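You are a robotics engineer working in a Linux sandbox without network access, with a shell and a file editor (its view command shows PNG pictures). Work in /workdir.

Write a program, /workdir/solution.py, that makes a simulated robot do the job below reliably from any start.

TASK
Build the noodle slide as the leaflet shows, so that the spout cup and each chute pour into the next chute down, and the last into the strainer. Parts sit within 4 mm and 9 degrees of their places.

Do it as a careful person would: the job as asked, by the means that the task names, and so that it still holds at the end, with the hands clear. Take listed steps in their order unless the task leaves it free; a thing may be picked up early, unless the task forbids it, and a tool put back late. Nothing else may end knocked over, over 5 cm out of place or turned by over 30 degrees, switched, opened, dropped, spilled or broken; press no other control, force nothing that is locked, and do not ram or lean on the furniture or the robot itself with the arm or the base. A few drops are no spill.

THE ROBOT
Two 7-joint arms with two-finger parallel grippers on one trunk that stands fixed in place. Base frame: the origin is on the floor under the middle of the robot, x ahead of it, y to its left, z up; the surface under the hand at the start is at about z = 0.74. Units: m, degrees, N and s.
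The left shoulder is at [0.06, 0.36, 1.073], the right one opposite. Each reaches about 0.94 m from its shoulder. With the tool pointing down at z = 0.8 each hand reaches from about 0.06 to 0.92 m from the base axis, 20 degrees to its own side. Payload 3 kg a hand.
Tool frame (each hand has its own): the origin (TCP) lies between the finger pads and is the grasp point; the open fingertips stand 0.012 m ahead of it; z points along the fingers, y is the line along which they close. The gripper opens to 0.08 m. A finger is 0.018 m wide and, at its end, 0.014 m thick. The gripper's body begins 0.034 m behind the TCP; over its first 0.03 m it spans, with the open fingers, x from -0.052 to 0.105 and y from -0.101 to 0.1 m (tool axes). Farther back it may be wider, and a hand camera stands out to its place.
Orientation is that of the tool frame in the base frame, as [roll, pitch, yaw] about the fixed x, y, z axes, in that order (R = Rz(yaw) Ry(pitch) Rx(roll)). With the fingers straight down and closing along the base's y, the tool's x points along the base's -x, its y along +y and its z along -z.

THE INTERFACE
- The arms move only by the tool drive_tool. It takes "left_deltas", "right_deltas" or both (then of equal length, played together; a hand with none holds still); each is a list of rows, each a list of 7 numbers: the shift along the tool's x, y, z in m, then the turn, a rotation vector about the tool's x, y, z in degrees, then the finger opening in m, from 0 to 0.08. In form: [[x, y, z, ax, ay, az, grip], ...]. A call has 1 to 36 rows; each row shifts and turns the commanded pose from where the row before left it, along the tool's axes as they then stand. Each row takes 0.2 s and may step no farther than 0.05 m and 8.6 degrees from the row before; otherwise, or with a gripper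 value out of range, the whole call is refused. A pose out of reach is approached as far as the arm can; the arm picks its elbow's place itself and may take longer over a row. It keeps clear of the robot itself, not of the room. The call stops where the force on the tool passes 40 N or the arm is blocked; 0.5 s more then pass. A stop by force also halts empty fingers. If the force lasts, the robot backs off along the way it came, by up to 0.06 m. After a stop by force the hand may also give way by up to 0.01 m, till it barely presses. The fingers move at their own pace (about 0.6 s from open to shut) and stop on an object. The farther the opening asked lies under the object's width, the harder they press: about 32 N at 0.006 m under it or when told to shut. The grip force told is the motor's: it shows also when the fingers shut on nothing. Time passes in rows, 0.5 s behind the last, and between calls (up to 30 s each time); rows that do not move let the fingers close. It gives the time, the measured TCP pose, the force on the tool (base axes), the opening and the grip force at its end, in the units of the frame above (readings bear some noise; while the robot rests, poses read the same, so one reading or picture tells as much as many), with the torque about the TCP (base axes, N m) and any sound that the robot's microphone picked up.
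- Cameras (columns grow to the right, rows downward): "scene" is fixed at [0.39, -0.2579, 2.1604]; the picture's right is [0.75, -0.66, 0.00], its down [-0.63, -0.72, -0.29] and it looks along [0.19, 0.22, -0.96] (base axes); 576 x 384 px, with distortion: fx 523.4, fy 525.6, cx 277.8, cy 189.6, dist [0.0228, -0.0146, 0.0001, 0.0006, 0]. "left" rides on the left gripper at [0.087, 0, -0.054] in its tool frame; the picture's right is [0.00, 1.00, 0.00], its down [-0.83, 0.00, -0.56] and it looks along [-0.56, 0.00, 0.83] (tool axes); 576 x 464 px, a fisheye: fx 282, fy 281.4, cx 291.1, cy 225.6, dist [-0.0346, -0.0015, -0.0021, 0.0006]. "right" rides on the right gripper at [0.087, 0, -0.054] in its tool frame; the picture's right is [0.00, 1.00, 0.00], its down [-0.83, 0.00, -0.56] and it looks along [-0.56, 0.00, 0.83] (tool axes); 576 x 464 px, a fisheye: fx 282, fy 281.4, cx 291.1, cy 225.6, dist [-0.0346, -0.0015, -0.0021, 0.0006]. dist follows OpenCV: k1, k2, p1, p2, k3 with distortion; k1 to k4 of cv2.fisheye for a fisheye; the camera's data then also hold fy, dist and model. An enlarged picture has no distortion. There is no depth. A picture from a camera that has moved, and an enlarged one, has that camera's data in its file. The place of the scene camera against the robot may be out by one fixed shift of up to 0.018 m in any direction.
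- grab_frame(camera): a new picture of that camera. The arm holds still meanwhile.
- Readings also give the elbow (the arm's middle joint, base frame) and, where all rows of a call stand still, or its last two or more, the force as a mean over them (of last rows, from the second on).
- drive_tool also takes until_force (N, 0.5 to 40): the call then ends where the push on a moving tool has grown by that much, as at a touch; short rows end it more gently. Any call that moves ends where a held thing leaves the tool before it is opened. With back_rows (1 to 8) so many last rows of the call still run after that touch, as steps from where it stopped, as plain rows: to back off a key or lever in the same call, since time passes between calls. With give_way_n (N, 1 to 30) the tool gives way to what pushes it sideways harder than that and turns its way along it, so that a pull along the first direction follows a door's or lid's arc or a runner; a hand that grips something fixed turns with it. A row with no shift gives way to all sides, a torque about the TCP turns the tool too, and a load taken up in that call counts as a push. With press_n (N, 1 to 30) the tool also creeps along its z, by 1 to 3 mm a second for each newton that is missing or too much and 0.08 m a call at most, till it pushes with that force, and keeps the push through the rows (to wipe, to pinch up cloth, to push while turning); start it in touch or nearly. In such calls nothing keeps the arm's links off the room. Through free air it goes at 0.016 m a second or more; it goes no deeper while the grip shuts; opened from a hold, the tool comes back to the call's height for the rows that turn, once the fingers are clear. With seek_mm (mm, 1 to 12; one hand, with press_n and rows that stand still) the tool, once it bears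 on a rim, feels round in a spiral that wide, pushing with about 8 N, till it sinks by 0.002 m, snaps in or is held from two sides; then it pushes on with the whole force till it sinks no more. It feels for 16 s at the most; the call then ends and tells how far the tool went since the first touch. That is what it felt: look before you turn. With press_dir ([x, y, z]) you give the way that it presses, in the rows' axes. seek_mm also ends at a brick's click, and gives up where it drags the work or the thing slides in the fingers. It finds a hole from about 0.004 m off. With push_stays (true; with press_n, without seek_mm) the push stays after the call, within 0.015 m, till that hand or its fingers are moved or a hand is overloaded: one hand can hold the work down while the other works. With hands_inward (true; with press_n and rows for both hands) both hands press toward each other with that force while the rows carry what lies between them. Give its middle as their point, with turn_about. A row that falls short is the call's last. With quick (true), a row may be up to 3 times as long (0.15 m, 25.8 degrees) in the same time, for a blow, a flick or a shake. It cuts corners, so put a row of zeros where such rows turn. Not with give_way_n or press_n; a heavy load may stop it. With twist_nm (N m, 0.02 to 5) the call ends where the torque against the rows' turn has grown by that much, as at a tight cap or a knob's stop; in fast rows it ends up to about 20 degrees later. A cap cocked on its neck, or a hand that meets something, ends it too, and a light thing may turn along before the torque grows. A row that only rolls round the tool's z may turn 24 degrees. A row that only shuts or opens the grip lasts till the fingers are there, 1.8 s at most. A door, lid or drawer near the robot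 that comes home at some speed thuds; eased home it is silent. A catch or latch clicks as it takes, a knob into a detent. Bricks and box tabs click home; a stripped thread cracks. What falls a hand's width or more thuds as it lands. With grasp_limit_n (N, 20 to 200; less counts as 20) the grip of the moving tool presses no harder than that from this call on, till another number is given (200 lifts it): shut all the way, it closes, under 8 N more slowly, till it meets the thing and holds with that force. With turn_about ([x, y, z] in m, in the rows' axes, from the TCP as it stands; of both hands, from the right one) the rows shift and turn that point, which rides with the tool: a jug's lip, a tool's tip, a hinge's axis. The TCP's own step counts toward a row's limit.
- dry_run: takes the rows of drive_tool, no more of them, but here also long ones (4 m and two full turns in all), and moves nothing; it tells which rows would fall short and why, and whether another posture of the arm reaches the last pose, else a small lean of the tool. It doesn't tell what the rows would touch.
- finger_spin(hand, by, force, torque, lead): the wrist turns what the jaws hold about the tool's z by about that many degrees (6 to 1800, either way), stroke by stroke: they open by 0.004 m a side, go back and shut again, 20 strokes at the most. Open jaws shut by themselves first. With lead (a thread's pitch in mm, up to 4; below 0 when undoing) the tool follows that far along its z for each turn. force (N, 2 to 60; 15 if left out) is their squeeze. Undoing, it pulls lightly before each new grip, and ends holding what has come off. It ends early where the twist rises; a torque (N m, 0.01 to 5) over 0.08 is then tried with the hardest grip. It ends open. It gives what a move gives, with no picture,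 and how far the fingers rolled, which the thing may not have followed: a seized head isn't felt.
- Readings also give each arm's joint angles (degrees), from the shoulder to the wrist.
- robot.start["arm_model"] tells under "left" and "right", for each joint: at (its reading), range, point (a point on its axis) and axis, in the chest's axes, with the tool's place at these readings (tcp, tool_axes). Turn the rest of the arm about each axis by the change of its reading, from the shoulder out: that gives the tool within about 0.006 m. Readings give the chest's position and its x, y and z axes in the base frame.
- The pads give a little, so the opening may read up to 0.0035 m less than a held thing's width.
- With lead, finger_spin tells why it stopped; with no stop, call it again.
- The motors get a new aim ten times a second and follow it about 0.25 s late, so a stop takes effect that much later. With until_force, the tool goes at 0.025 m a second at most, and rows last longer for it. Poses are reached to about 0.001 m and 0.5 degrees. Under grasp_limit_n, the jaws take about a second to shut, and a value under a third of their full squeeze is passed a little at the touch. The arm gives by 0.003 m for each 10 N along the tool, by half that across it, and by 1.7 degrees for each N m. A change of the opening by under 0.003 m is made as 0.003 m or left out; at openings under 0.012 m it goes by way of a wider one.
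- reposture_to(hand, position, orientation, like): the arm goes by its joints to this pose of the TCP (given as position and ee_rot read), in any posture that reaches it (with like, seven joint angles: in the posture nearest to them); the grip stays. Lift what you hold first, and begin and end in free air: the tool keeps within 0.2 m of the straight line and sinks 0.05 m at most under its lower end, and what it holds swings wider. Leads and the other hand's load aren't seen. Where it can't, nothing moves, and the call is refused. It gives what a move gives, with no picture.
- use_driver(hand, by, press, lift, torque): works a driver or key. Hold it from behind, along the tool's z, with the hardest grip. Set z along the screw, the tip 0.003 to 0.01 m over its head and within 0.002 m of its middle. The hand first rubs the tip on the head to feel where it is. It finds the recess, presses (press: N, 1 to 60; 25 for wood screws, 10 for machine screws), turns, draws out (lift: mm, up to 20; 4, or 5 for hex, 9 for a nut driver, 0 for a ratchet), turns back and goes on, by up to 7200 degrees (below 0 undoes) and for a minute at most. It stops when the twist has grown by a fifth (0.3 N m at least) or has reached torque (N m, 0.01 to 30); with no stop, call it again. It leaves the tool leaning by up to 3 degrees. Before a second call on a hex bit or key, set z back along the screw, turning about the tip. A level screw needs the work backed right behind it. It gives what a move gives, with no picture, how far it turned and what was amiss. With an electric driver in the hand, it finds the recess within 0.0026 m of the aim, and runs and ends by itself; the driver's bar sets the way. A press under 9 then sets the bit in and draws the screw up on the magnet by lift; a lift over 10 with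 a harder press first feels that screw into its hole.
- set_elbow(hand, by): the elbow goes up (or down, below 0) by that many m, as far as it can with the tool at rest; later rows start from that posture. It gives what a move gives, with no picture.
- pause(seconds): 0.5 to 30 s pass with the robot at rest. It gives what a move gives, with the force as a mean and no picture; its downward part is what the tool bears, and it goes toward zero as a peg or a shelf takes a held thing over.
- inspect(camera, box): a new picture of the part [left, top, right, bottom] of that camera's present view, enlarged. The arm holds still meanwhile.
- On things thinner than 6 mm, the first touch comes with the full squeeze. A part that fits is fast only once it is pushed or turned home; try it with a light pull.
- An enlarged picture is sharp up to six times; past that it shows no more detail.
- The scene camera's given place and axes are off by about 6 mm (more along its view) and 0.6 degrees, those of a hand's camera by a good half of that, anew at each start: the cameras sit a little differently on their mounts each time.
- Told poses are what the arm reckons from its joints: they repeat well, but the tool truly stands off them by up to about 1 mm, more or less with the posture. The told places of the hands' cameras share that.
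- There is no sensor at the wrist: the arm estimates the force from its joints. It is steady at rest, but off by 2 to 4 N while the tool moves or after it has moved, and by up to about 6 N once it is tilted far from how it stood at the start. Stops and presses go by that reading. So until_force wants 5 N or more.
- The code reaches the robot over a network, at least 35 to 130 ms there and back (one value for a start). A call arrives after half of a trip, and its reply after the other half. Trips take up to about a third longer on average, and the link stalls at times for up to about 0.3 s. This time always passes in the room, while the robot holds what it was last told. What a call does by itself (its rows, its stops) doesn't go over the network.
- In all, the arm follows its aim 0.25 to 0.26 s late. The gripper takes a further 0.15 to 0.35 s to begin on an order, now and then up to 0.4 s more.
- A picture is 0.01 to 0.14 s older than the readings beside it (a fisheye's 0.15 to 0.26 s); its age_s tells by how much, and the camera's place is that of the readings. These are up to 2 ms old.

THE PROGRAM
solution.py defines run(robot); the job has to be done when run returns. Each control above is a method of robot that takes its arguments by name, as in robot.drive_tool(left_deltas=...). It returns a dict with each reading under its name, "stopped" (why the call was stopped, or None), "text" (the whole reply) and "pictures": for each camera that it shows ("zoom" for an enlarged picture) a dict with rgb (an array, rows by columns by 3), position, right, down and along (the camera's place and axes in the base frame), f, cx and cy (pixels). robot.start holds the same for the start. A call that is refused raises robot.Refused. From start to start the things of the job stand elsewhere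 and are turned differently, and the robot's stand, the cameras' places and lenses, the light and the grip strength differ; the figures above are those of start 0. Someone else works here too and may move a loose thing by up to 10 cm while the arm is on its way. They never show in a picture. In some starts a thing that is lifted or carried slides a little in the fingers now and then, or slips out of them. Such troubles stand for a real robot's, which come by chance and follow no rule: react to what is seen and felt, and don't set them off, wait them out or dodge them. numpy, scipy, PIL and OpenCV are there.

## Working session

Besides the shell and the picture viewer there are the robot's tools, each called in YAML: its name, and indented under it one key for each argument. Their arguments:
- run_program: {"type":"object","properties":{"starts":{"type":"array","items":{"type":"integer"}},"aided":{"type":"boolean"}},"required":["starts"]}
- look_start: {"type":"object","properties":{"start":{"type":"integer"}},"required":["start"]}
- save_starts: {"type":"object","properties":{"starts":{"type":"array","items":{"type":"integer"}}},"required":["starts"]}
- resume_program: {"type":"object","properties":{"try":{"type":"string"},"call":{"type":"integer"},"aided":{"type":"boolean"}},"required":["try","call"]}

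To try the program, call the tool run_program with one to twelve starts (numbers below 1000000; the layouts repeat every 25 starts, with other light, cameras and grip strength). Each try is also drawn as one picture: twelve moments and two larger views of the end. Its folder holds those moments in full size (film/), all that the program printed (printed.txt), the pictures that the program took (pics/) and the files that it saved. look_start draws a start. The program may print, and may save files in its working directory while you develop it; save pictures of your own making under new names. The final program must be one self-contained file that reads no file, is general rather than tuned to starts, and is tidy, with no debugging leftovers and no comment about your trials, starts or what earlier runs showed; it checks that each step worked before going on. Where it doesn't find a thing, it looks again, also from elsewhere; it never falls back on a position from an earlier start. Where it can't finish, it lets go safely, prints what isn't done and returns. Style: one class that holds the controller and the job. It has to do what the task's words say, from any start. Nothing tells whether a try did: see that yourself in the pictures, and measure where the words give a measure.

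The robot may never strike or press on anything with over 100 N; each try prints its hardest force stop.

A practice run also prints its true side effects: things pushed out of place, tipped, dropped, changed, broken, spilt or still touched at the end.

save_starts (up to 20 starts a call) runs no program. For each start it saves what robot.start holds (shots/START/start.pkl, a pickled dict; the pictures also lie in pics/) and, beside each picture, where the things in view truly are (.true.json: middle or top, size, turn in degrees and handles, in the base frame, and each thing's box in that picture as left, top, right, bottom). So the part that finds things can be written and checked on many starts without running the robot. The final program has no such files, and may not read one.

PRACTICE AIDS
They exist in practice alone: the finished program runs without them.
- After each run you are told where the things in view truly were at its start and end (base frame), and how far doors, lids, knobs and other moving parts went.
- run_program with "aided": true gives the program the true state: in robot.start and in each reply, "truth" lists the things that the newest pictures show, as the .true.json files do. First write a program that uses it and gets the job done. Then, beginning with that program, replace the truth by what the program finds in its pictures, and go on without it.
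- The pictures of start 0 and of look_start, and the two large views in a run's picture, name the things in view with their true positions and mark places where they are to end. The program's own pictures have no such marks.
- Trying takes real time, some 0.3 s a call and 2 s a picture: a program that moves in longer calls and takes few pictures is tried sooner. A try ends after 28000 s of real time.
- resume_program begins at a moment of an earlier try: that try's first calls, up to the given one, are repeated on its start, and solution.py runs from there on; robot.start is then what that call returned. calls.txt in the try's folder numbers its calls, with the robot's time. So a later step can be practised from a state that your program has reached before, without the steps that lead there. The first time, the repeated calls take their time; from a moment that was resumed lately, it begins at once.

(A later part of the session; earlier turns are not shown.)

```bash
cd /workdir; cat src/50_job.py
```

```text
# ---------------------------------------------------------------- the job

HOVER = 50 * MM
DETOUR_EFFORT = 5.0
LOOKOUT_HEIGHT = 0.98
LIKE_ENOUGH = 0.2
# Poses of the left hand as (x, y, z, yaw, tilt); the right hand's are their mirror images.
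PARKING = (0.42, 0.48, 1.1, 0, 0)
LOOKOUTS = ((0.62, 0.36, 1.02, -50, 5), (0.56, 0.2, 1.04, 0, 0), (0.6, 0.02, 1.0, 55, 10))


class NoodleSlide:
    """The controller and the job. Whatever doesn't work raises RuntimeError, and the step is taken up anew."""

    def __init__(self, robot):
        self.robot, self.reading = robot, robot.start
        self.shoulder = {hand: np.add(robot.start["chest position"], robot.start["arm_model"][hand]["point"][0])
                         for hand in HANDS}
        self.opening = dict.fromkeys(HANDS, WIDE_OPEN)
        self.mount = dict.fromkeys(HANDS, pose())
        self.white = {}
        self.things = []
        self.basin = None
        self.held = None

    # ------------------------------------------------------------ moving

    def tool(self, hand):
        at = pose(self.reading[hand + "_position"])
        at[:3, :3] = Rotation.from_euler("xyz", self.reading[hand + "_ee_rot"], degrees=True).as_matrix()
        return at

    def drive(self, hand, poses=(), opening=None, rest=0, **options):
        """Sets the fingers, leads the tool through the poses and lets it rest. Tells why it stopped, if it did."""
        track = [self.tool(hand)]
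        if opening is not None:
            self.opening[hand] = float(min(opening, WIDE_OPEN))
            track.append(track[0])
        for index, at in enumerate(poses):
            track += [*track[-1:] * (index > 0), *glide(self.shoulder[hand], track[-1], at)]
        track = np.array(track + track[-1:] * rest)
        rows = np.column_stack([step_between(track[:-1], track[1:]), np.full(len(track) - 1, self.opening[hand])])
        for first in range(0, len(rows), 36):
            self.reading = self.robot.drive_tool(**{hand + "_deltas": rows[first:first + 36].tolist()}, **options)
            if self.reading["stopped"]:
                break
        return self.reading["stopped"]

    def move(self, hand, *poses, opening=None, rest=2):
        """Drives through free air and makes sure that the tool gets there."""
        for _ in range(2):
            stopped = self.drive(hand, poses, opening, rest)
            if stopped:
                raise RuntimeError(f"the {hand} hand was stopped: {stopped}")
            poses, opening = poses[-1:], None
            miss = step_between(self.tool(hand), poses[0])
            if length(miss[:3]) < 5 * MM and length(miss[3:]) < 2:
                return
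        raise RuntimeError(f"the {hand} hand fell short")

    def shut(self, hand):
        """Shuts the fingers and tells how far apart they end."""
        self.drive(hand, opening=0, rest=1)
        return self.reading[hand + "_gripper_width"]

    def bodies(self, but=()):
        """The solids of all things that stand about."""
        skipped = [*but, self.held and self.held.part]
        return [body for thing in self.things if not any(thing is other for other in skipped)
                for body in placed(KINDS[thing.name].solids, thing.pose)]

    def way_to(self, hand, goal):
        holding = self.held and self.held.hand == hand
        balls = laden(self.held.part.name, self.held.grip) if holding else np.vstack([PALM, fingers(self.opening[hand])])
        return route(self.shoulder[hand], self.tool(hand), goal, balls, self.bodies())

    def go(self, hand, goal):
        corners = self.way_to(hand, goal)
        if not corners:
            raise RuntimeError(f"the {hand} hand has no free way")
        self.move(hand, *corners)

    @staticmethod
    def station(hand, x, y, z, yaw, tilt):
        side = 1 if hand == "left" else -1
        return pointing((x, side * y, z), side * yaw, tilt)

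    def park(self, hand):
        parking = self.station(hand, *PARKING)
        if length(place_of(self.tool(hand)) - place_of(parking)) > 0.02:
            self.go(hand, parking)

    def make_room(self, hand):
        self.park(HANDS[1 - HANDS.index(hand)])

    # ------------------------------------------------------------ seeing

    def look(self, hand):
        """A view from the hand's camera, less the hand itself."""
        picture = self.robot.grab_frame(camera=hand)["pictures"][hand]
        rgb, told = picture["rgb"], pose(picture["position"])
        told[:3, :3] = Rotation.from_matrix(np.stack([picture[way] for way in ("right", "down", "along")], 1)).as_matrix()
        lens = Record(fx=float(picture["f"]), fy=float(picture["fy"]), cx=float(picture["cx"]), cy=float(picture["cy"]),
                      k=[float(each) for each in picture["dist"]])
        slopes = gradients(rgb)
        view = Record(hand=hand, told=told, camera=told @ self.mount[hand], lens=lens, spread={}, gradients=slopes,
                      colours=colour_maps(rgb, self.white.setdefault(hand, white_of(rgb))), edges=edge_maps(*slopes),
                      free=lens_circle(lens, rgb.shape[:2]))
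        return without(view, moved(np.vstack([PALM, fingers(self.reading[hand + "_gripper_width"])]), self.tool(hand)))

    def look_about(self, spot, count, hands=HANDS):
        """Views of a spot from above and from different sides."""
        tools = pointing((0, 0, 0), np.arange(0, 360, 15)[:, None], np.array([-25, -10, 5, 20])).reshape(-1, 4, 4)
        cameras = tools @ CAMERA
        sights = cameras[:, :3, 2]
        backs = (LOOKOUT_HEIGHT + cameras[:, 2, 3] - spot[2]) / sights[:, 2]
        tools[:, :3, 3] = spot + sights * backs[:, None] - place_of(cameras)
        efforts = np.array([strain(posture(self.shoulder[hand], tools).joints) for hand in hands])
        efforts += [hidden(spot[None] + 0.03 * UP, eye, self.bodies())[0] * 5 for eye in place_of(tools @ CAMERA)]
        views = []
        while len(views) < count and np.isfinite(efforts).any():
            side, index = np.unravel_index(np.argmin(efforts), efforts.shape)
            hand, efforts[side, index] = hands[side], np.inf
            self.make_room(hand)
            corners = self.way_to(hand, tools[index])
            if corners:
                self.move(hand, *corners)
                views.append(self.look(hand))
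                efforts += 4 * ramp(dot(sights, sights[index]), 0.75, 1.0) + 0.5 * (np.arange(len(hands)) != side)[:, None]
        return views

    def floor_under(self, spots):
        """The height at which a thing would stand on each spot."""
        heights = np.full(len(spots), TABLE_HEIGHT)
        for thing in [self.basin, *self.trays()]:
            shell = KINDS[thing.name].solids[0]
            heights[(abs(apply(inverse(thing.pose), spots))[:, :2] < shell.high[:2]).all(1)] += shell.outline[-1, 1]
        return heights

    def trays(self):
        return [thing for thing in self.things if "tray" in thing.name]

    def parts(self):
        return [thing for thing in self.things if KINDS[thing.name].holds]

    def find(self, name, views):
        """Searches the views for a thing of this kind that isn't known yet, and notes it."""
        shape, period = model(name), KINDS[name].period
        step = float(np.clip(shape.size / 20, 5 * MM, 20 * MM))
        spots = np.stack(np.meshgrid(np.arange(0.48, 1.15, step), np.arange(-0.8, 0.8, step), TABLE_HEIGHT), -1)
        spots = spots.reshape(-1, 3)
        if KINDS[name].holds:
            spots[:, 2] = self.floor_under(spots)
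        unexplained = views
        for part in self.parts():
            spots = spots[length(spots - place_of(part.pose)) > 0.02]
            unexplained = [without(view, moved(outline_balls(part.name), part.pose)) for view in unexplained]
        turns = int(np.radians(period) * shape.size / 2.5 / step) + 1 if period > 90 else 1
        grid = upright(spots[:, None], np.arange(turns) * period / turns).reshape(-1, 4, 4)
        found = [self.examine(name, at, views, self.bodies()) for at in search(name, grid, step, unexplained)]
        best = max(found, key=lambda each: each.likeness, default=None)
        if not best or best.likeness < LIKE_ENOUGH:
            return None
        self.things.append(Record(name=name, pose=best.pose, seat=None))
        return self.things[-1]

    @staticmethod
    def examine(name, at, views, others):
        """Measures a standing thing in the nearest views that show it."""
        views = sorted(views, key=lambda view: length(place_of(view.camera) - place_of(at))
                       + (in_sight(view, model(name).points[::20], at).mean() < 0.3))[:3]
        play = (3, 3, 0.7, 0.1, 0.1, 3 if KINDS[name].period else 0.01)
        if KINDS[name].marked:
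            at = turned_by_mark(name, measure(name, at, views, others, play).pose, views)
        return measure(name, at, views, others, play)

    def look_for(self, name, near):
        """Looks for a thing round a spot, and then all over the table."""
        views = []
        for spot in (near, (0.7, 0.0), (0.7, -0.35), (0.7, 0.35)):
            views += self.look_about(np.array([*spot[:2], TABLE_HEIGHT + 0.02]), 2)
            thing = self.find(name, views)
            if thing:
                return thing
        raise RuntimeError(f"the {name} isn't to be seen")

    def calibrate(self, views):
        """Finds how the cameras sit on their mounts: all views must agree on one basin that stands on the table."""
        for play in ((8, 8, 6, 0.7, 0.7, 2), (3, 3, 3, 0.7, 0.7, 0.7), (3, 3, 3, 0.7, 0.7, 0.7)):
            start = self.basin.pose
            found = [measure("basin", start, [view], [], play) for view in views]
            weights = [inverse(np.linalg.cholesky(each.doubt / 4 + np.diag([0.4 * MM] * 3 + [0.04] * 3) ** 2))
                       for each in found]

            def unpacked(values):
                *mounts, basin = nudged(np.array([pose(), pose(), start]), values.reshape(3, 6) * [MM, MM, MM, 1, 1, 1])
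                return dict(zip(HANDS, mounts)), basin

            def misfits(values):
                mounts, basin = unpacked(values)
                seen = [view.told @ mounts[view.hand] @ inverse(view.camera) @ each.pose
                        for view, each in zip(views, found)]
                return np.concatenate([*(weight @ step_between(basin, at) for weight, at in zip(weights, seen)),
                                       values / ([5, 5, 5, 0.5, 0.5, 0.5] * 2 + [50, 50, 0.5, 0.02, 0.02, 50])])

            self.mount, basin = unpacked(least_squares(misfits, np.zeros(18), loss="soft_l1").x)
            self.move_basin_to(basin)
            for view in views:
                view.camera = view.told @ self.mount[view.hand]

    def move_basin_to(self, at):
        """Notes where the basin stands, and with it all that is built on it."""
        self.basin.pose = upright((*place_of(at)[:2], TABLE_HEIGHT), yaw_of(at))
        for thing in self.things:
            if thing.seat is not None:
                thing.pose = self.basin.pose @ thing.seat

    def survey(self):
        """Looks over the table with both cameras and finds every thing."""
        views = []
        for hand in HANDS:
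            self.make_room(hand)
            for lookout in LOOKOUTS:
                self.go(hand, self.station(hand, *lookout))
                views.append(self.look(hand))
            self.basin = self.basin or self.find("basin", views) or self.look_for("basin", (0.75, 0.0))
            views += self.look_about(place_of(self.basin.pose), 1, (hand,))
        self.move_basin_to(self.basin.pose)
        self.calibrate([view for view in views if in_sight(view, model("basin").points, self.basin.pose).mean() > 0.6])
        largest_first = sorted((name for name, _ in STEPS), key=lambda name: -model(name).size)
        for name in [name for name in FURNISHINGS + largest_first if not self.find(name, views)]:
            self.look_for(name, place_of(self.basin.pose))

    def check_basin(self, view):
        """Measures the basin anew, and tells its pose as this view shows it."""
        load = placed(KINDS[self.held.part.name].solids, self.held.part.pose) if self.held else []
        found = measure("basin", self.basin.pose, [view], self.bodies([self.basin]) + load, (3, 3, 1, 0.15, 0.15, 1))
        self.move_basin_to(found.pose)
        return found.pose

    def check_part(self, part, view):
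        """Measures a loose part anew, and tells whether it is still there."""
        play = (4, 4, 0.7, 0.1, 0.1, 3 if KINDS[part.name].period else 0.01)
        found = measure(part.name, part.pose, [view], self.bodies([part]), play)
        if found.share > 0.3 and found.likeness < LIKE_ENOUGH / 2:
            return False
        if found.likeness > LIKE_ENOUGH:
            part.pose = upright((*place_of(found.pose)[:2], part.pose[2, 3]), yaw_of(found.pose))
        return True

    def check_held(self, view):
        """Measures how the held part sits in the fingers."""
        part, grip, tool = self.held.part, self.held.grip, self.tool(self.held.hand)
        found = measure(part.name, tool @ inverse(grip.tool), [view], [], (1.2, 1.5, 2, 0.3, 1.5, 0.7), tool)
        part.pose, grip.tool = found.pose, inverse(found.pose) @ tool

    def forget(self, thing):
        self.things = [other for other in self.things if other is not thing]

    # ------------------------------------------------------------ planning

    def efforts(self, places, grips, hands, twists=(0,)):
        """How hard it is for each hand to set a part down at each place by each grip, and to turn it there."""
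        tools, which = np.unique([grip.tool for grip in grips], axis=0, return_inverse=True)
        stops = np.array([upright(HOVER * UP), *upright(yaw=np.unique(np.linspace(min(twists), max(twists), 3)))])
        tools = places[:, None] @ stops[:, None, None] @ tools
        strains = np.array([strain(posture(self.shoulder[hand], tools).joints).max(0) for hand in hands])
        return strains[..., which.ravel()] + [grip.cost / 2 for grip in grips]

    def ways(self, part, start, ends, twists, hands, grips, surcharge=0.0):
        """Ways to bring a part from the start (None: from the hand) to one of the ends, easiest first."""
        bodies, known, routes_left = self.bodies([part]), {}, 8

        def fits(hand, place, grip, turns):
            key = (hand, grip.opening, turns, np.round(place @ grip.tool + 1e-9, 4).tobytes())
            if key not in known:
                places = [*raised(place, np.linspace(0, HOVER, 5)), *place @ upright(yaw=turns)]
                balls = np.vstack([PALM, fingers(grip.opening)])
                known[key] = is_free(self.shoulder[hand], places @ grip.tool, balls, 1 * MM, bodies)
            return known[key]

        efforts = self.efforts(ends, grips, hands, twists) + surcharge
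        if start is not None:
            efforts += self.efforts(start[None], grips, hands)
        for index in np.argsort(efforts, axis=None)[:np.isfinite(efforts).sum()]:
            side, end, way = np.unravel_index(index, efforts.shape)
            hand, grip = hands[side], grips[way]
            if routes_left and (start is None or fits(hand, start, grip, (0,))) and fits(hand, ends[end], grip, twists):
                lifted = self.tool(hand) if start is None else raised(start @ grip.tool, HOVER)
                corners = route(self.shoulder[hand], lifted, raised(ends[end] @ grip.tool, HOVER), laden(part.name, grip), bodies)
                if corners:
                    yield Record(part=part, hand=hand, grip=grip, end=ends[end], corners=corners, effort=efforts[side, end, way])
                routes_left -= 1

    def spare_places(self, part):
        """Poses on the trays in which the part would stand clear of all others."""
        trays, balls, places = self.trays(), outline_balls(part.name)[::7] + [0, 0, 0, 0.02], []
        chance, others = np.random.default_rng(0), self.bodies([part, *trays])
        for tray in trays:
            spots = chance.uniform(-1, 1, (1500, 3)) * (KINDS[tray.name].solids[0].high - 0.04) * [1, 1, 0]
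            tried = raised(tray.pose, TRAY_FLOOR) @ upright(spots, chance.uniform(0, 360, len(spots)))
            places += islice((at for at in tried if not touches(moved(balls, at), others)), 90)
        return np.reshape(places, (-1, 4, 4))

    def plan(self, parts, seat):
        """The easiest way to bring one of the parts to the seat, or to a spare place from which there is a way on."""
        name = parts[0].name
        twists, goals, all_grips = KINDS[name].twists, fitting_turns(name, self.basin.pose @ seat), grips_of(name)
        hands, grips = ((self.held.hand,), [self.held.grip]) if self.held else (HANDS, all_grips)
        starts = [None if self.held else part.pose for part in parts]
        ways = [way for part, start in zip(parts, starts) for way in islice(self.ways(part, start, goals, twists, hands, grips), 1)]
        direct = min(ways, key=lambda way: way.effort, default=None)
        if direct and (self.held or direct.effort < DETOUR_EFFORT):
            return Record(**vars(direct), final=True)
        last_leg = self.efforts(goals, all_grips, HANDS, twists).min(1, keepdims=True)
        for part, start in zip(parts, starts):
            places = self.spare_places(part)
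            onward = (self.efforts(places, all_grips, HANDS) + last_leg).min((0, 2))[:, None] + DETOUR_EFFORT
            for way in self.ways(part, start, places, (0,), hands, grips, onward):
                if direct and direct.effort < way.effort:
                    break
                if any(self.ways(part, way.end, goals, twists, HANDS, all_grips)):
                    return Record(**vars(way), final=False)
        if not direct:
            raise RuntimeError(f"there is no way to bring the {name} to its seat")
        return Record(**vars(direct), final=True)

    def best_basin_shift(self):
        """How to slide the basin, toward the table's edge and between the trays, for the hands to reach its seats."""
        def near_edge(thing):
            return apply(thing.pose, model(thing.name).points)[:, 0].min()

        def effort(shift):
            if touches(moved(rim, pose(np.outer([0.3, 0.6, 1], shift)) @ self.basin.pose), bodies) and shift.any():
                return np.inf
            total = 8 * length(shift)
            for name, seat in STEPS:
                side = np.mean([part.pose[1, 3] for part in self.parts() if part.name == name])
                goals = fitting_turns(name, pose(shift) @ self.basin.pose @ seat)[:4 if KINDS[name].period else 1]
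                total += min(self.efforts(goals, grips_of(name), (HANDS[int(side > 0)],), KINDS[name].twists[:3]).min(), 8)
            return total

        rim = outline_balls("basin")[::9] + [0, 0, 0, 0.01]
        bodies = self.bodies([self.basin, *(thing for thing in self.things if thing.name == "leaflet")])
        most = near_edge(self.basin) - min(near_edge(tray) for tray in self.trays()) + 0.02
        return min((np.array([-pull, aside, 0]) for pull in np.linspace(0, max(most, 0), 4)
                    for aside in np.arange(-4, 5) * 0.015), key=effort)

    # ------------------------------------------------------------ handling

    def descend(self, hand, tool):
        """Lowers the empty hand to a pose; it comes back up if it meets anything on the way."""
        if self.drive(hand, [raised(tool, HOVER - 3 * MM), tool], until_force=7):
            self.move(hand, raised(tool, HOVER))
            raise RuntimeError(f"the {hand} hand met something on its way down")

    def let_go(self, hand, opening):
        self.held = None
        self.move(hand, raised(self.tool(hand), HOVER), opening=opening)

    def pull_basin(self):
        """Slides the basin by its near wall to where the hands reach all of it."""
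        shift = self.best_basin_shift()
        if not shift.any():
            return
        square = upright(yaw=wrap(yaw_of(self.basin.pose), 90) - yaw_of(self.basin.pose))
        wall = (BASIN_HALF @ abs(square[:2, 0]) - 1.5) * MM
        grips = square @ pointing((-wall, 0, 28 * MM), np.array([-90, 90]))
        efforts = np.array([strain(posture(self.shoulder[hand], self.basin.pose @ grips).joints) for hand in HANDS])
        side, index = np.unravel_index(np.argmin(efforts), efforts.shape)
        hand, grip = HANDS[side], grips[index]
        self.make_room(hand)
        self.opening[hand] = 22 * MM
        self.go(hand, raised(self.basin.pose @ grip, HOVER))
        self.check_basin(self.look(hand))
        self.descend(hand, self.basin.pose @ grip)
        self.shut(hand)
        self.drive(hand, [pose(shift) @ self.tool(hand)], until_force=25)
        self.move_basin_to(self.tool(hand) @ inverse(grip))
        self.let_go(hand, 18 * MM)
        self.check_basin(self.look(hand))

    def fetch(self, parts, seat):
        """Picks one of the parts up, by a grip that will bring it on."""
        way = self.plan(parts, seat)
        part, hand, grip = way.part, way.hand, way.grip
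        self.make_room(hand)
        self.opening[hand] = min(grip.opening, WIDE_OPEN)
        self.go(hand, raised(part.pose @ grip.tool, HOVER))
        if not self.check_part(part, self.look(hand)):
            self.forget(part)
            self.look_for(part.name, place_of(part.pose))
            raise RuntimeError(f"the {part.name} wasn't where it had been")
        self.descend(hand, part.pose @ grip.tool)
        if abs(self.shut(hand) - grip.width) > 4 * MM:
            self.let_go(hand, grip.opening)
            raise RuntimeError(f"the fingers didn't close on the {part.name}")
        askew = step_between(part.pose @ grip.tool, self.tool(hand)) * [1, 0, 1, 0, 1, 0]
        self.held = Record(hand=hand, part=part, grip=Record(**{**vars(grip), "tool": nudged(grip.tool, askew)}))
        self.move(hand, raised(self.tool(hand), HOVER), rest=0)

    def lower(self, goal, depth, twists=(0,)):
        """Lowers the held part to its goal, and twists it under a light push if need be. Tells at which twist it sank."""
        hand, grip = self.held.hand, self.held.grip.tool
        push = {"press_n": 7, "press_dir": (-UP @ (goal @ grip)[:3, :3]).tolist()}

        def gap():
            return (self.tool(hand) @ inverse(grip))[2, 3] - goal[2, 3]

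        self.move(hand, raised(goal, depth + 5 * MM) @ grip, rest=1)
        self.drive(hand, [raised(goal, -3 * MM) @ grip], until_force=6)
        for before, twist in zip((0, *twists), twists):
            if gap() > 1.5 * MM:
                self.drive(hand, [self.tool(hand) @ inverse(grip) @ upright(yaw=twist - before) @ grip], rest=1, **push)
            if 1.5 * MM < gap() < 0.6 * depth:
                self.drive(hand, rest=4, **push)
            if gap() < 3 * MM:
                return twist
        self.move(hand, raised(self.tool(hand), HOVER - gap()))
        raise RuntimeError(f"the {self.held.part.name} didn't sink into its place")

    def deliver(self, seat):
        """Puts the held part on its seat, or down where another grip can take it over."""
        hand, part, grip = self.held.hand, self.held.part, self.held.grip
        way = self.plan([part], seat)
        turned_seat = inverse(self.basin.pose) @ way.end
        self.move(hand, *way.corners)
        view = self.look(hand)
        self.check_held(view)
        if way.final:
            twist = self.lower(self.check_basin(view) @ turned_seat, KINDS[part.name].depth, KINDS[part.name].twists)
            part.seat = turned_seat @ upright(yaw=twist)
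            self.move_basin_to(self.basin.pose)
        else:
            self.lower(way.end, 0)
            part.pose = way.end
        self.let_go(hand, grip.opening)
        view = self.look(hand)
        if way.final:
            self.check_basin(view)
            measure(part.name, part.pose, [view], self.bodies([part]), (2, 2, 2, 1.5, 1.5, 3))

    def take_step(self, name, seat):
        def is_done():
            return any(part.seat is not None and part.name == name and np.allclose(place_of(part.seat), place_of(seat))
                       for part in self.parts())

        for _ in range(4):
            try:
                if not self.held:
                    self.fetch([part for part in self.parts() if part.name == name and part.seat is None], seat)
                self.deliver(seat)
            except RuntimeError as trouble:
                print(trouble)
            if is_done():
                return
        raise RuntimeError(f"the {name} isn't in its place")

    def run(self):
        self.survey()
        self.pull_basin()
        for name, seat in STEPS:
            self.take_step(name, seat)
        for hand in HANDS:
            self.park(hand)


def run(robot):
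    NoodleSlide(robot).run()
```

```bash
cd /workdir; cat dev_tail.py; echo -----; cat vw.py; echo -----; cat t5.py; echo -----; cat t6.py; echo ----; cat tplan.py; echo ----; cat truths.py; ls runs
```

```text
# ======================= DEV ONLY
import pickle as _pk, time as _t, traceback as _tb, functools as _ft
np.set_printoptions(precision=1, suppress=True, linewidth=220)
_NAMES={'noodle basin':'basin','bamboo chute':'chute','spout cup lid':'lid','water pump':'pump','noodle strainer':'strainer','relish dish':'dish','noodle slide leaflet':'leaflet'}
_D=Record(truth=[],log=open('log.txt','w'),pics=[],job=None,calls=0,clock=0,depth=0)
_T0=_t.time()
def _L(*a):
    print('%4d %6.1f %5.0f'%(_D.calls,_D.clock,_t.time()-_T0),' '*_D.depth,*a,file=_D.log,flush=True)
def _true(name,near):
    best=None
    for x in _D.truth or []:
        if _NAMES.get(x['name'],x['name'])==name and 'centre' in x:
            yaw=x['yaw']+(90 if name in('blue tray','leaflet') else 0); o={'chute':-0.0014,'spout cup':0.0128,'leaflet':0.048}.get(name,0)
            a=upright([x['centre'][0]-o*np.cos(np.radians(yaw)),x['centre'][1]-o*np.sin(np.radians(yaw)),x['foot_top_z'][0]],yaw)
            d=length(place_of(a)-place_of(near))
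            if best is None or d<best[0]: best=(d,a,x)
    return best
def _err(name,at):
    b=_true(name,at)
    if not b: return 'no truth'
    mid=apply(at,model(name).middle*[0,0,1])[0]; e=mid-place_of(b[1]); e[2]=at[2,3]-b[1][2,3]
    return 'err %s yaw %.1f lean %.1f/%s'%(e*1000,wrap(yaw_of(at)-yaw_of(b[1]),KINDS[name].period or 90) if KINDS[name].period or name=='pump' else 0,lean_of(at),b[2].get('tilt'))
class _Rob:
    def __init__(s,r): s.r=r; s.start=r.start; s.Refused=r.Refused; _D.truth=r.start.get('truth')
    def __getattr__(s,n):
        def f(**k):
            out=getattr(s.r,n)(**k); _D.calls+=1; _D.clock=out.get('clock',_D.clock)
            if out.get('truth') is not None: _D.truth=out['truth']
            if n=='grab_frame':
                p=dict(out['pictures'][k['camera']]); p['rgb']=cv2.imencode('.png',p['rgb'])[1]
                _D.pics.append(dict(cam=k['camera'],pic=p,truth=out.get('truth'),call=_D.calls,state=_state()))
                _L('PIC',len(_D.pics)-1,k['camera'])
            elif n=='drive_tool':
                h='left' if 'left_deltas' in k else 'right'; o={a:b for a,b in k.items() if 'deltas' not in a and a!='press_dir'}
                extra=[l for l in out['text'].split('\n') if l.strip() and not l.startswith(('left_','right_','chest','clock'))]
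                j=_D.job; at=pose(out[h+'_position']); at[:3,:3]=Rotation.from_euler('xyz',out[h+'_ee_rot'],degrees=True).as_matrix()
                dj=np.array(out[h+'_joint angles'])-posture(j.shoulder[h],at).joints
                if o or out['stopped'] or abs(dj).max()>45 or any('sound' in l.lower() for l in extra): _L('drive',h,len(k[h+'_deltas']),o,np.array(out[h+'_position'])*1000,'F',np.array(out[h+'_ft_force']),'w',out[h+'_gripper_width'],'stop:',out['stopped'],[l for l in extra if 'sound' in l.lower()], ('DJ',dj,out[h+'_joint angles']) if abs(dj).max()>45 else '')
            else: _L(n,k,out['stopped'])
            return out
        return f
def _state():
    j=_D.job
    d={k:v for k,v in vars(j).items() if k not in('robot','reading')}
    d['reading']={k:v for k,v in j.reading.items() if k not in('pictures','text','truth','arm_model')}
    return _pk.dumps(d)
def _wrap(name,after=None):
    f=getattr(NoodleSlide,name)
    def g(self,*a,**k):
        t0=_t.process_time(); _D.depth+=1
        try: r=f(self,*a,**k)
        except Exception as e:
            _D.depth-=1; _L(name,'RAISES',repr(e)); raise
        _D.depth-=1
        _L(name,after(self,a,r) if after else '','cpu %.1f'%(_t.process_time()-t0)); return r
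    setattr(NoodleSlide,name,g)
_measure=measure
def measure(name,expected,views,others,play,pivot=None):
    m=_measure(name,expected,views,others,play,pivot)
    if len(views)==1 and (name!='basin' or others): _L('  measure',name,'like %.2f share %.2f'%(m.likeness,m.share),'found',np.round(m.found[0]).astype(int),np.round(m.found[1]).astype(int),'step',step_between(expected,m.pose)*[1e3,1e3,1e3,1,1,1],'sd',np.sqrt(np.diag(m.doubt))*[1e3,1e3,1e3,1,1,1],_err(name,m.pose))
    _D.last=m
    return m
def _way(s,a,w):
    return '%s %s final=%s effort %.1f tilt %.0f open %.0f/%.0f along %.0f'%(w.part.name,w.hand,w.final,w.effort,(180-lean_of(w.grip.tool))*np.sign(-w.grip.tool[2,0]),w.grip.opening*1000,w.grip.width*1000,w.grip.tool[0,3]*1000)
_wrap('plan',_way)
_wrap('find',lambda s,a,r:(a[0],r and (np.round(place_of(r.pose),3).tolist(),_err(a[0],r.pose))))
_wrap('calibrate',lambda s,a,r:(len(a[0]),[step_between(pose(),m)*[1e3,1e3,1e3,10,10,10] for m in s.mount.values()],_err('basin',s.basin.pose)))
_wrap('best_basin_shift',lambda s,a,r:r*1000)
_wrap('lower',lambda s,a,r:'twist %s gap %.1f'%(r,1000*((s.tool(s.held.hand)@inverse(s.held.grip.tool))[2,3]-a[0][2,3]))+' '+_err(s.held.part.name,a[0]))
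_wrap('fetch',lambda s,a,r:'w %.1f '%(1000*s.reading[s.held.hand+'_gripper_width'])+_err(s.held.part.name,s.tool(s.held.hand)@inverse(s.held.grip.tool)))
_wrap('deliver'); _wrap('look_for',lambda s,a,r:a[0])
_wrap('take_step',lambda s,a,r:'==== '+a[0]+' '+_err(a[0],s.basin.pose@a[1]))
def _verdict():
    T=_D.job.robot.r.grab_frame(camera='scene').get('truth')
    if not T: return
    _D.truth=T; b=_true('basin',pose())[1]; out=[]
    for name,seat in STEPS:
        t=_true(name,b@seat)
        if not t: out.append(name+' unseen'); continue
        e=place_of(t[1])-place_of(b@seat); y=wrap(yaw_of(t[1])-yaw_of(b@seat),KINDS[name].period or 90) if KINDS[name].period or name=='pump' else 0
        _L('END',name,e*1000,'yaw',y,'tilt',t[2].get('tilt'))
        if length(e)>0.003 or abs(y)>6 or t[2].get('tilt',0)>3: out.append('%s %s %.0f'%(name,e*1000,y))
    print('VERDICT',out or 'ok')
def run(robot):
    _D.job=j=NoodleSlide(_Rob(robot))
    try: j.run()
    except Exception: _L(_tb.format_exc()); print(_tb.format_exc()[-600:])
    _pk.dump(_D.pics,open('pics.pkl','wb'))
    _verdict()
    print('began',_t.strftime('%H:%M:%S',_t.gmtime(_T0)),'wall %.0f'%(_t.time()-_T0),'calls',_D.calls,'pics',len(_D.pics),'clock',_D.clock,'cpu %.0f'%_t.process_time())
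-----
from devlib import *
import sys,time
exec(build())
np.set_printoptions(precision=2,suppress=True,linewidth=200)
def load(run): return pickle.load(open(glob.glob(f'runs/{run}*/pics.pkl')[0] if not '/' in run else run,'rb'))
def restore(o):
    j=NoodleSlide.__new__(NoodleSlide); vars(j).update(pickle.loads(o['state']))
    p=dict(o['pic']); p['rgb']=cv2.imdecode(p['rgb'],1)
    j.robot=Record(grab_frame=lambda camera:{'pictures':{camera:p},'stopped':None})
    v=j.look(o['cam']); v.rgb=p['rgb']
    return j,v
def overlay(img,v,name,at,S,col,others=[]):
    d=exact_sketch(name,at,v,others)
    for c,r in zip(*project(v,d.points,at)): cv2.circle(img,(int((c+.5)*S*4),int((r+.5)*S*4)),3,col,-1,cv2.LINE_AA,2)
def draw(o,S=2,names=None,box=None):
    j,v=restore(o)
    img=cv2.resize(v.rgb[...,::-1].copy(),None,fx=S,fy=S,interpolation=cv2.INTER_CUBIC)
    for t in j.things:
        at=t.pose
        if j.held and t is j.held.part: at=j.tool(j.held.hand)@inverse(j.held.grip.tool)
        if names is None or t.name in names: overlay(img,v,t.name,at,S,(0,0,255) if j.held and t is j.held.part else (255,0,255),j.bodies([t]))
    if box: img=img[box[1]*S:box[3]*S,box[0]*S:box[2]*S]
    cv2.putText(img,str(o['call']),(5,20),0,0.7,(0,255,255),2)
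    return img
def sheet(imgs,cols):
    while len(imgs)%cols: imgs.append(imgs[0]*0)
    cv2.imwrite('v/a.png',np.vstack([np.hstack(imgs[i:i+cols]) for i in range(0,len(imgs),cols)]))
if __name__=='__main__':
    P=load(sys.argv[1]); idx=[int(i) for i in sys.argv[2].split()]
    S=int(sys.argv[3]); cols=int(sys.argv[4]); box=eval(sys.argv[5]) if len(sys.argv)>5 else None
    names=sys.argv[6].split(',') if len(sys.argv)>6 else None
    sheet([draw(P[i],S,names,box) for i in idx],cols)
-----
from vw import *
src=open('dev_tail.py').read()
exec(src[src.index('_NAMES='):src.index('class _Rob')].replace("open('log.txt','w')","None"))
if __name__=='__main__':
  P=load(sys.argv[1])
  for i,o in enumerate(P):
    j,v=restore(o); _D.truth=o['truth']
    if not j.held or o['cam']!=j.held.hand: continue
    h=j.held; tool=j.tool(h.hand); n=h.part.name
    nominal=min(grips_of(n),key=lambda g:length(step_between(g.tool,h.grip.tool)*[300,300,300,1,1,1])).tool
    exp=tool@inverse(nominal)
    m=measure(n,exp,[v],[],(1.2,1.5,1.5,0.3,1.5,0.7),tool)
    b=measure('basin',j.basin.pose,[v],j.bodies([j.basin])+placed(KINDS[n].solids,m.pose),(3,3,1,.15,.15,1))
    print(i,n,'like %.2f'%m.likeness,'step',step_between(tool,m.pose@nominal)*[1e3,1e3,1e3,1,1,1],'sd',np.sqrt(np.diag(m.doubt))*[1e3,1e3,1e3,1,1,1],'\n     prior',_err(n,exp),'| meas',_err(n,m.pose),'| basin',_err('basin',b.pose))
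-----
# true mounts from all pictures of aided runs
from t5 import *
def true_mounts(run):
    P=load(run); data={h:[] for h in HANDS}
    for i,o in enumerate(P):
        j,v=restore(o); _D.truth=o['truth']; t=_true('basin',pose())
        if not t: continue
        B=t[1].copy(); B[2,3]=0.74
        if i<8: j2,_=restore(P[8]); v.camera=v.told@j2.mount[v.hand]; others=[]
        else: others=j.bodies([j.basin])+(placed(KINDS[j.held.part.name].solids,j.tool(j.held.hand)@inverse(j.held.grip.tool)) if j.held else [])
        if in_sight(v,model('basin').points,B).mean()<0.5: continue
        m=measure('basin',B,[v],others,(3,3,3,.7,.7,.7))
        if m.share>0.35: data[v.hand].append((v.told,inverse(v.camera)@m.pose,B,m.doubt))
    out={}
    for h in HANDS:
        def res(x):
            M=pose(x[:3]*MM,x[3:6])
            return np.concatenate([inverse(np.linalg.cholesky(d+np.diag([.5*MM,.5*MM,.3*MM,.05,.05,.3])**2))@step_between(B,told@M@rel) for told,rel,B,d in data[h]])
        r=least_squares(res,np.zeros(6),loss='soft_l1'); out[h]=pose(r.x[:3]*MM,r.x[3:])
        print(run,h,len(data[h]),r.x,'sd',np.sqrt(np.diag(inverse(r.jac.T@r.jac))),'rms %.2f'%np.sqrt(np.mean(r.fun**2)),'online',step_between(pose(),restore(P[8])[0].mount[h])*[1e3,1e3,1e3,1,1,1])
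    return out
if __name__=='__main__':
    imgs=[]
    for run in sys.argv[1:]:
        mo=true_mounts(run); pickle.dump(mo,open(f'runs/{run}/mounts.pkl','wb')); P=load(run)
        for i in (0,4):
            j,v=restore(P[i]); v.camera=v.told@mo[v.hand]; S=7
            img=cv2.resize(v.rgb[...,::-1].copy(),None,fx=S,fy=S,interpolation=cv2.INTER_CUBIC)
            img=np.clip(img*1.5,0,255).astype(np.uint8)
            pts=np.array([(x,s*y,z) for s in(-1,1) for x in (9,-9) for y in (40,47,54) for z in (12,0,-12)])*MM
            for c,r in zip(*project(v,pts,j.tool(v.hand))): cv2.circle(img,(int((c+.5)*S),int((r+.5)*S)),2,(0,0,255),-1)
            cx=int(v.lens.cx)
            imgs.append(np.hstack([img[270*S:370*S,(cx-150)*S:(cx-80)*S],img[270*S:370*S,(cx+80)*S:(cx+150)*S]]))
    sheet(imgs[:4],2)
----
from devlib import *
import time,sys,truths,pickle
exec(build())
np.set_printoptions(precision=2,suppress=True,linewidth=200)
def job_for(s):
    st=pickle.load(open(f'shots/{s}/start.pkl','rb'))
    j=NoodleSlide(Record(start=st))
    for n,a in true_things(truths.truth(s),globals()): j.things.append(Record(name=n,pose=a,seat=None))
    j.basin=[t for t in j.things if t.name=='basin'][0]
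    if not any(t.name=='leaflet' for t in j.things): j.things.append(Record(name='leaflet',pose=upright((max(0.97,apply(j.basin.pose,model('basin').points)[:,0].max()+0.025),j.basin.pose[1,3],0.74)),seat=None))
    if not any(t.name=='blue tray' for t in j.things):
        c=[t for t in j.things if t.name=='cream tray'][0]; ys=[t.pose[1,3] for t in j.things if t.name in('pump','dish','lid','strainer','spout cup')]
        j.things.append(Record(name='blue tray',pose=upright((0.745 if c.pose[0,3]>0.68 else 0.695,(min(ys)+max(ys))/2,0.74)),seat=None))
    return j
def settool(j,h,a):
    j.reading=dict(j.reading); j.reading[h+'_position']=place_of(a); j.reading[h+'_ee_rot']=Rotation.from_matrix(a[:3,:3]).as_euler('xyz',degrees=True)
if __name__=='__main__':
  for s in [int(a) for a in sys.argv[1:]] or range(25):
    j=job_for(s); t0=time.time()
    sh=j.best_basin_shift()
    j.move_basin_to(pose(sh)@j.basin.pose)
    out=f'{s} shift {sh[:2]} t{time.time()-t0:.0f}:'
    for h in HANDS: settool(j,h,j.station(h,*PARKING))
    for name,seat_ in STEPS:
        for k in range(3):
            parts=[p for p in j.parts() if p.name==name and p.seat is None]
            try: w=j.plan(parts,seat_)
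            except RuntimeError: out+=f' {name}:NONE'; parts[0].seat=seat_; break
            part=w.part
            o=HANDS[1-HANDS.index(w.hand)]; settool(j,o,j.station(o,*PARKING))
            tilt=(180-lean_of(w.grip.tool))*np.sign(-w.grip.tool[2,0])
            j.opening[w.hand]=w.grip.opening
            r1=j.way_to(w.hand,raised(part.pose@w.grip.tool,HOVER))
            settool(j,w.hand,raised(w.end,HOVER)@w.grip.tool)
            if w.effort>2 or not w.final or not r1: out+=f" {name[:9]}{'' if w.final else '*'}:{w.hand[0]}{tilt:.0f}/{w.effort:.1f}{'B' if 0.02<w.grip.width<0.03 else ''}{'N' if w.grip.opening-w.grip.width<0.01 else ''}{'@%.0f'%(1000*w.grip.tool[0,3]) if w.grip.tool[0,3] else ''}{'' if r1 else '!R1'}"
            part.pose=w.end
            if w.final: part.seat=inverse(j.basin.pose)@w.end; break
        j.move_basin_to(j.basin.pose)
    print(out,'t%.0f'%(time.time()-t0),flush=True)
----
import json,pickle
def truth(s):
    out=[]
    for c in ('scene','right','left'):
        for x in json.load(open(f'shots/{s}/pics/000_{c}.true.json'))['things']:
            if not any(y['name']==x['name'] and y['centre']==x['centre'] for y in out): out.append(x)
    return out
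if __name__=='__main__':
  for s in range(25):
    t=truth(s)
    f=lambda n:' '.join('(%.2f,%.2f,%d)'%(x['centre'][0],x['centre'][1],x['yaw']) for x in t if x['name']==n)
    print(s,'B',f('noodle basin'),'cup',f('spout cup'),'lid',f('spout cup lid'),'pump',f('water pump'),'str',f('noodle strainer'),'dish',f('relish dish'))
    print('    P',f('shortest pillar'),f('short pillar'),f('tall pillar'),f('tallest pillar'),'C',f('bamboo chute'),'leaf',f('noodle slide leaflet'))
  names={}
  for s in range(25):
    for x in truth(s): names.setdefault(x['name'],set()).add((tuple(x['size']),x['tilt']) if 'size' in x else None)
  for k,v in names.items(): print(k,list(v)[:4])
  print([x for x in truth(6) if 'leaf' in x['name'] or 'towel' in x['name']])
003_start0
004_start0
005_start0
006_start6
007_start0
008_start0
009_start0
010_start0
011_start0
012_start0
013_start0
013_start10
013_start13
013_start15
013_start17
013_start20
013_start3
013_start6
014_start0
015_start0
016_start0
017_start0
017_start4
017_start9
```

```bash
cd /workdir; sed -i 's/^src=open(.dev_tail.py.).read()/import time as _t\nsrc=open("dev_tail.py").read()/' t5.py; time python3 t6.py 017_start0 017_start9 2>&1 | tail; cat devlib.py
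```

```text
Traceback (most recent call last):
  File "/workdir/t6.py", line 25, in <module>
    mo=true_mounts(run); pickle.dump(mo,open(f'runs/{run}/mounts.pkl','wb')); P=load(run)
  File "/workdir/t6.py", line 6, in true_mounts
    j,v=restore(o); _D.truth=o['truth']; t=_true('basin',pose())
                    ^^
NameError: name '_D' is not defined
import pickle,glob,numpy as np
def build(files=None,extra=''):
    src=''.join(open(f).read() for f in (files or sorted(glob.glob('/workdir/src/*.py'))))+extra
    return src
NAMES={'noodle basin':'basin','bamboo chute':'chute','spout cup lid':'lid','water pump':'pump','noodle strainer':'strainer','relish dish':'dish','noodle slide leaflet':'leaflet'}
OFF={'chute':-0.0014,'spout cup':0.0128}
def true_things(truth,G):
    out=[]
    for x in truth:
        n=NAMES.get(x['name'],x['name'])
        if n not in G['KINDS'] or 'centre' not in x: continue
        yaw=x['yaw']+(90 if n in('blue tray','leaflet') else 0)
        c=np.array(x['centre']); z=x['foot_top_z'][0]; z=0.7437 if abs(z-0.744)<1e-4 else z
        o=OFF.get(n,0)+(0.048 if n=='leaflet' else 0)
        out.append((n,G['upright']([c[0]-o*np.cos(np.radians(yaw)),c[1]-o*np.sin(np.radians(yaw)),z],yaw)))
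    return out
def merged(st):
    out=[]
    for o in st:
        for x in o['truth']:
            if not any(y['name']==x['name'] and np.linalg.norm(np.subtract(y.get('centre',0),x.get('centre',0)))<0.02 for y in out): out.append(x)
    return out
real	0m0.516s
user	0m0.646s
sys	0m0.072s
```

```bash
cd /workdir; sed -i 's/^from t5 import \*/from t5 import *\nfrom t5 import _D,_true,_err/' t6.py; time python3 t6.py 017_start0 017_start9 2>&1 | tail
```

```text
017_start0 right 14 [ 2.76 -4.21 -1.72 -0.24 -0.22  0.42] sd [0.26 0.26 0.23 0.03 0.05 0.06] rms 1.10 online [ 3.22 -5.12 -1.4  -0.37 -0.22  0.32]
017_start0 left 17 [ 0.84  5.36 -3.25 -0.07  0.4   0.16] sd [0.25 0.31 0.29 0.06 0.05 0.07] rms 0.95 online [-1.01  4.31 -2.99 -0.09  0.53  0.02]
017_start9 right 11 [-1.29 -0.87  9.32 -0.29 -0.05  0.13] sd [0.35 0.3  0.32 0.04 0.06 0.07] rms 1.32 online [-1.25 -1.17  7.84 -0.27 -0.08  0.08]
017_start9 left 14 [ 2.37 -0.31 -0.16 -0.06  0.06 -0.06] sd [0.37 0.29 0.35 0.05 0.05 0.08] rms 1.25 online [ 2.69  0.32  0.64 -0.04  0.08  0.06]
real	0m14.761s
user	0m13.699s
sys	0m1.406s
```

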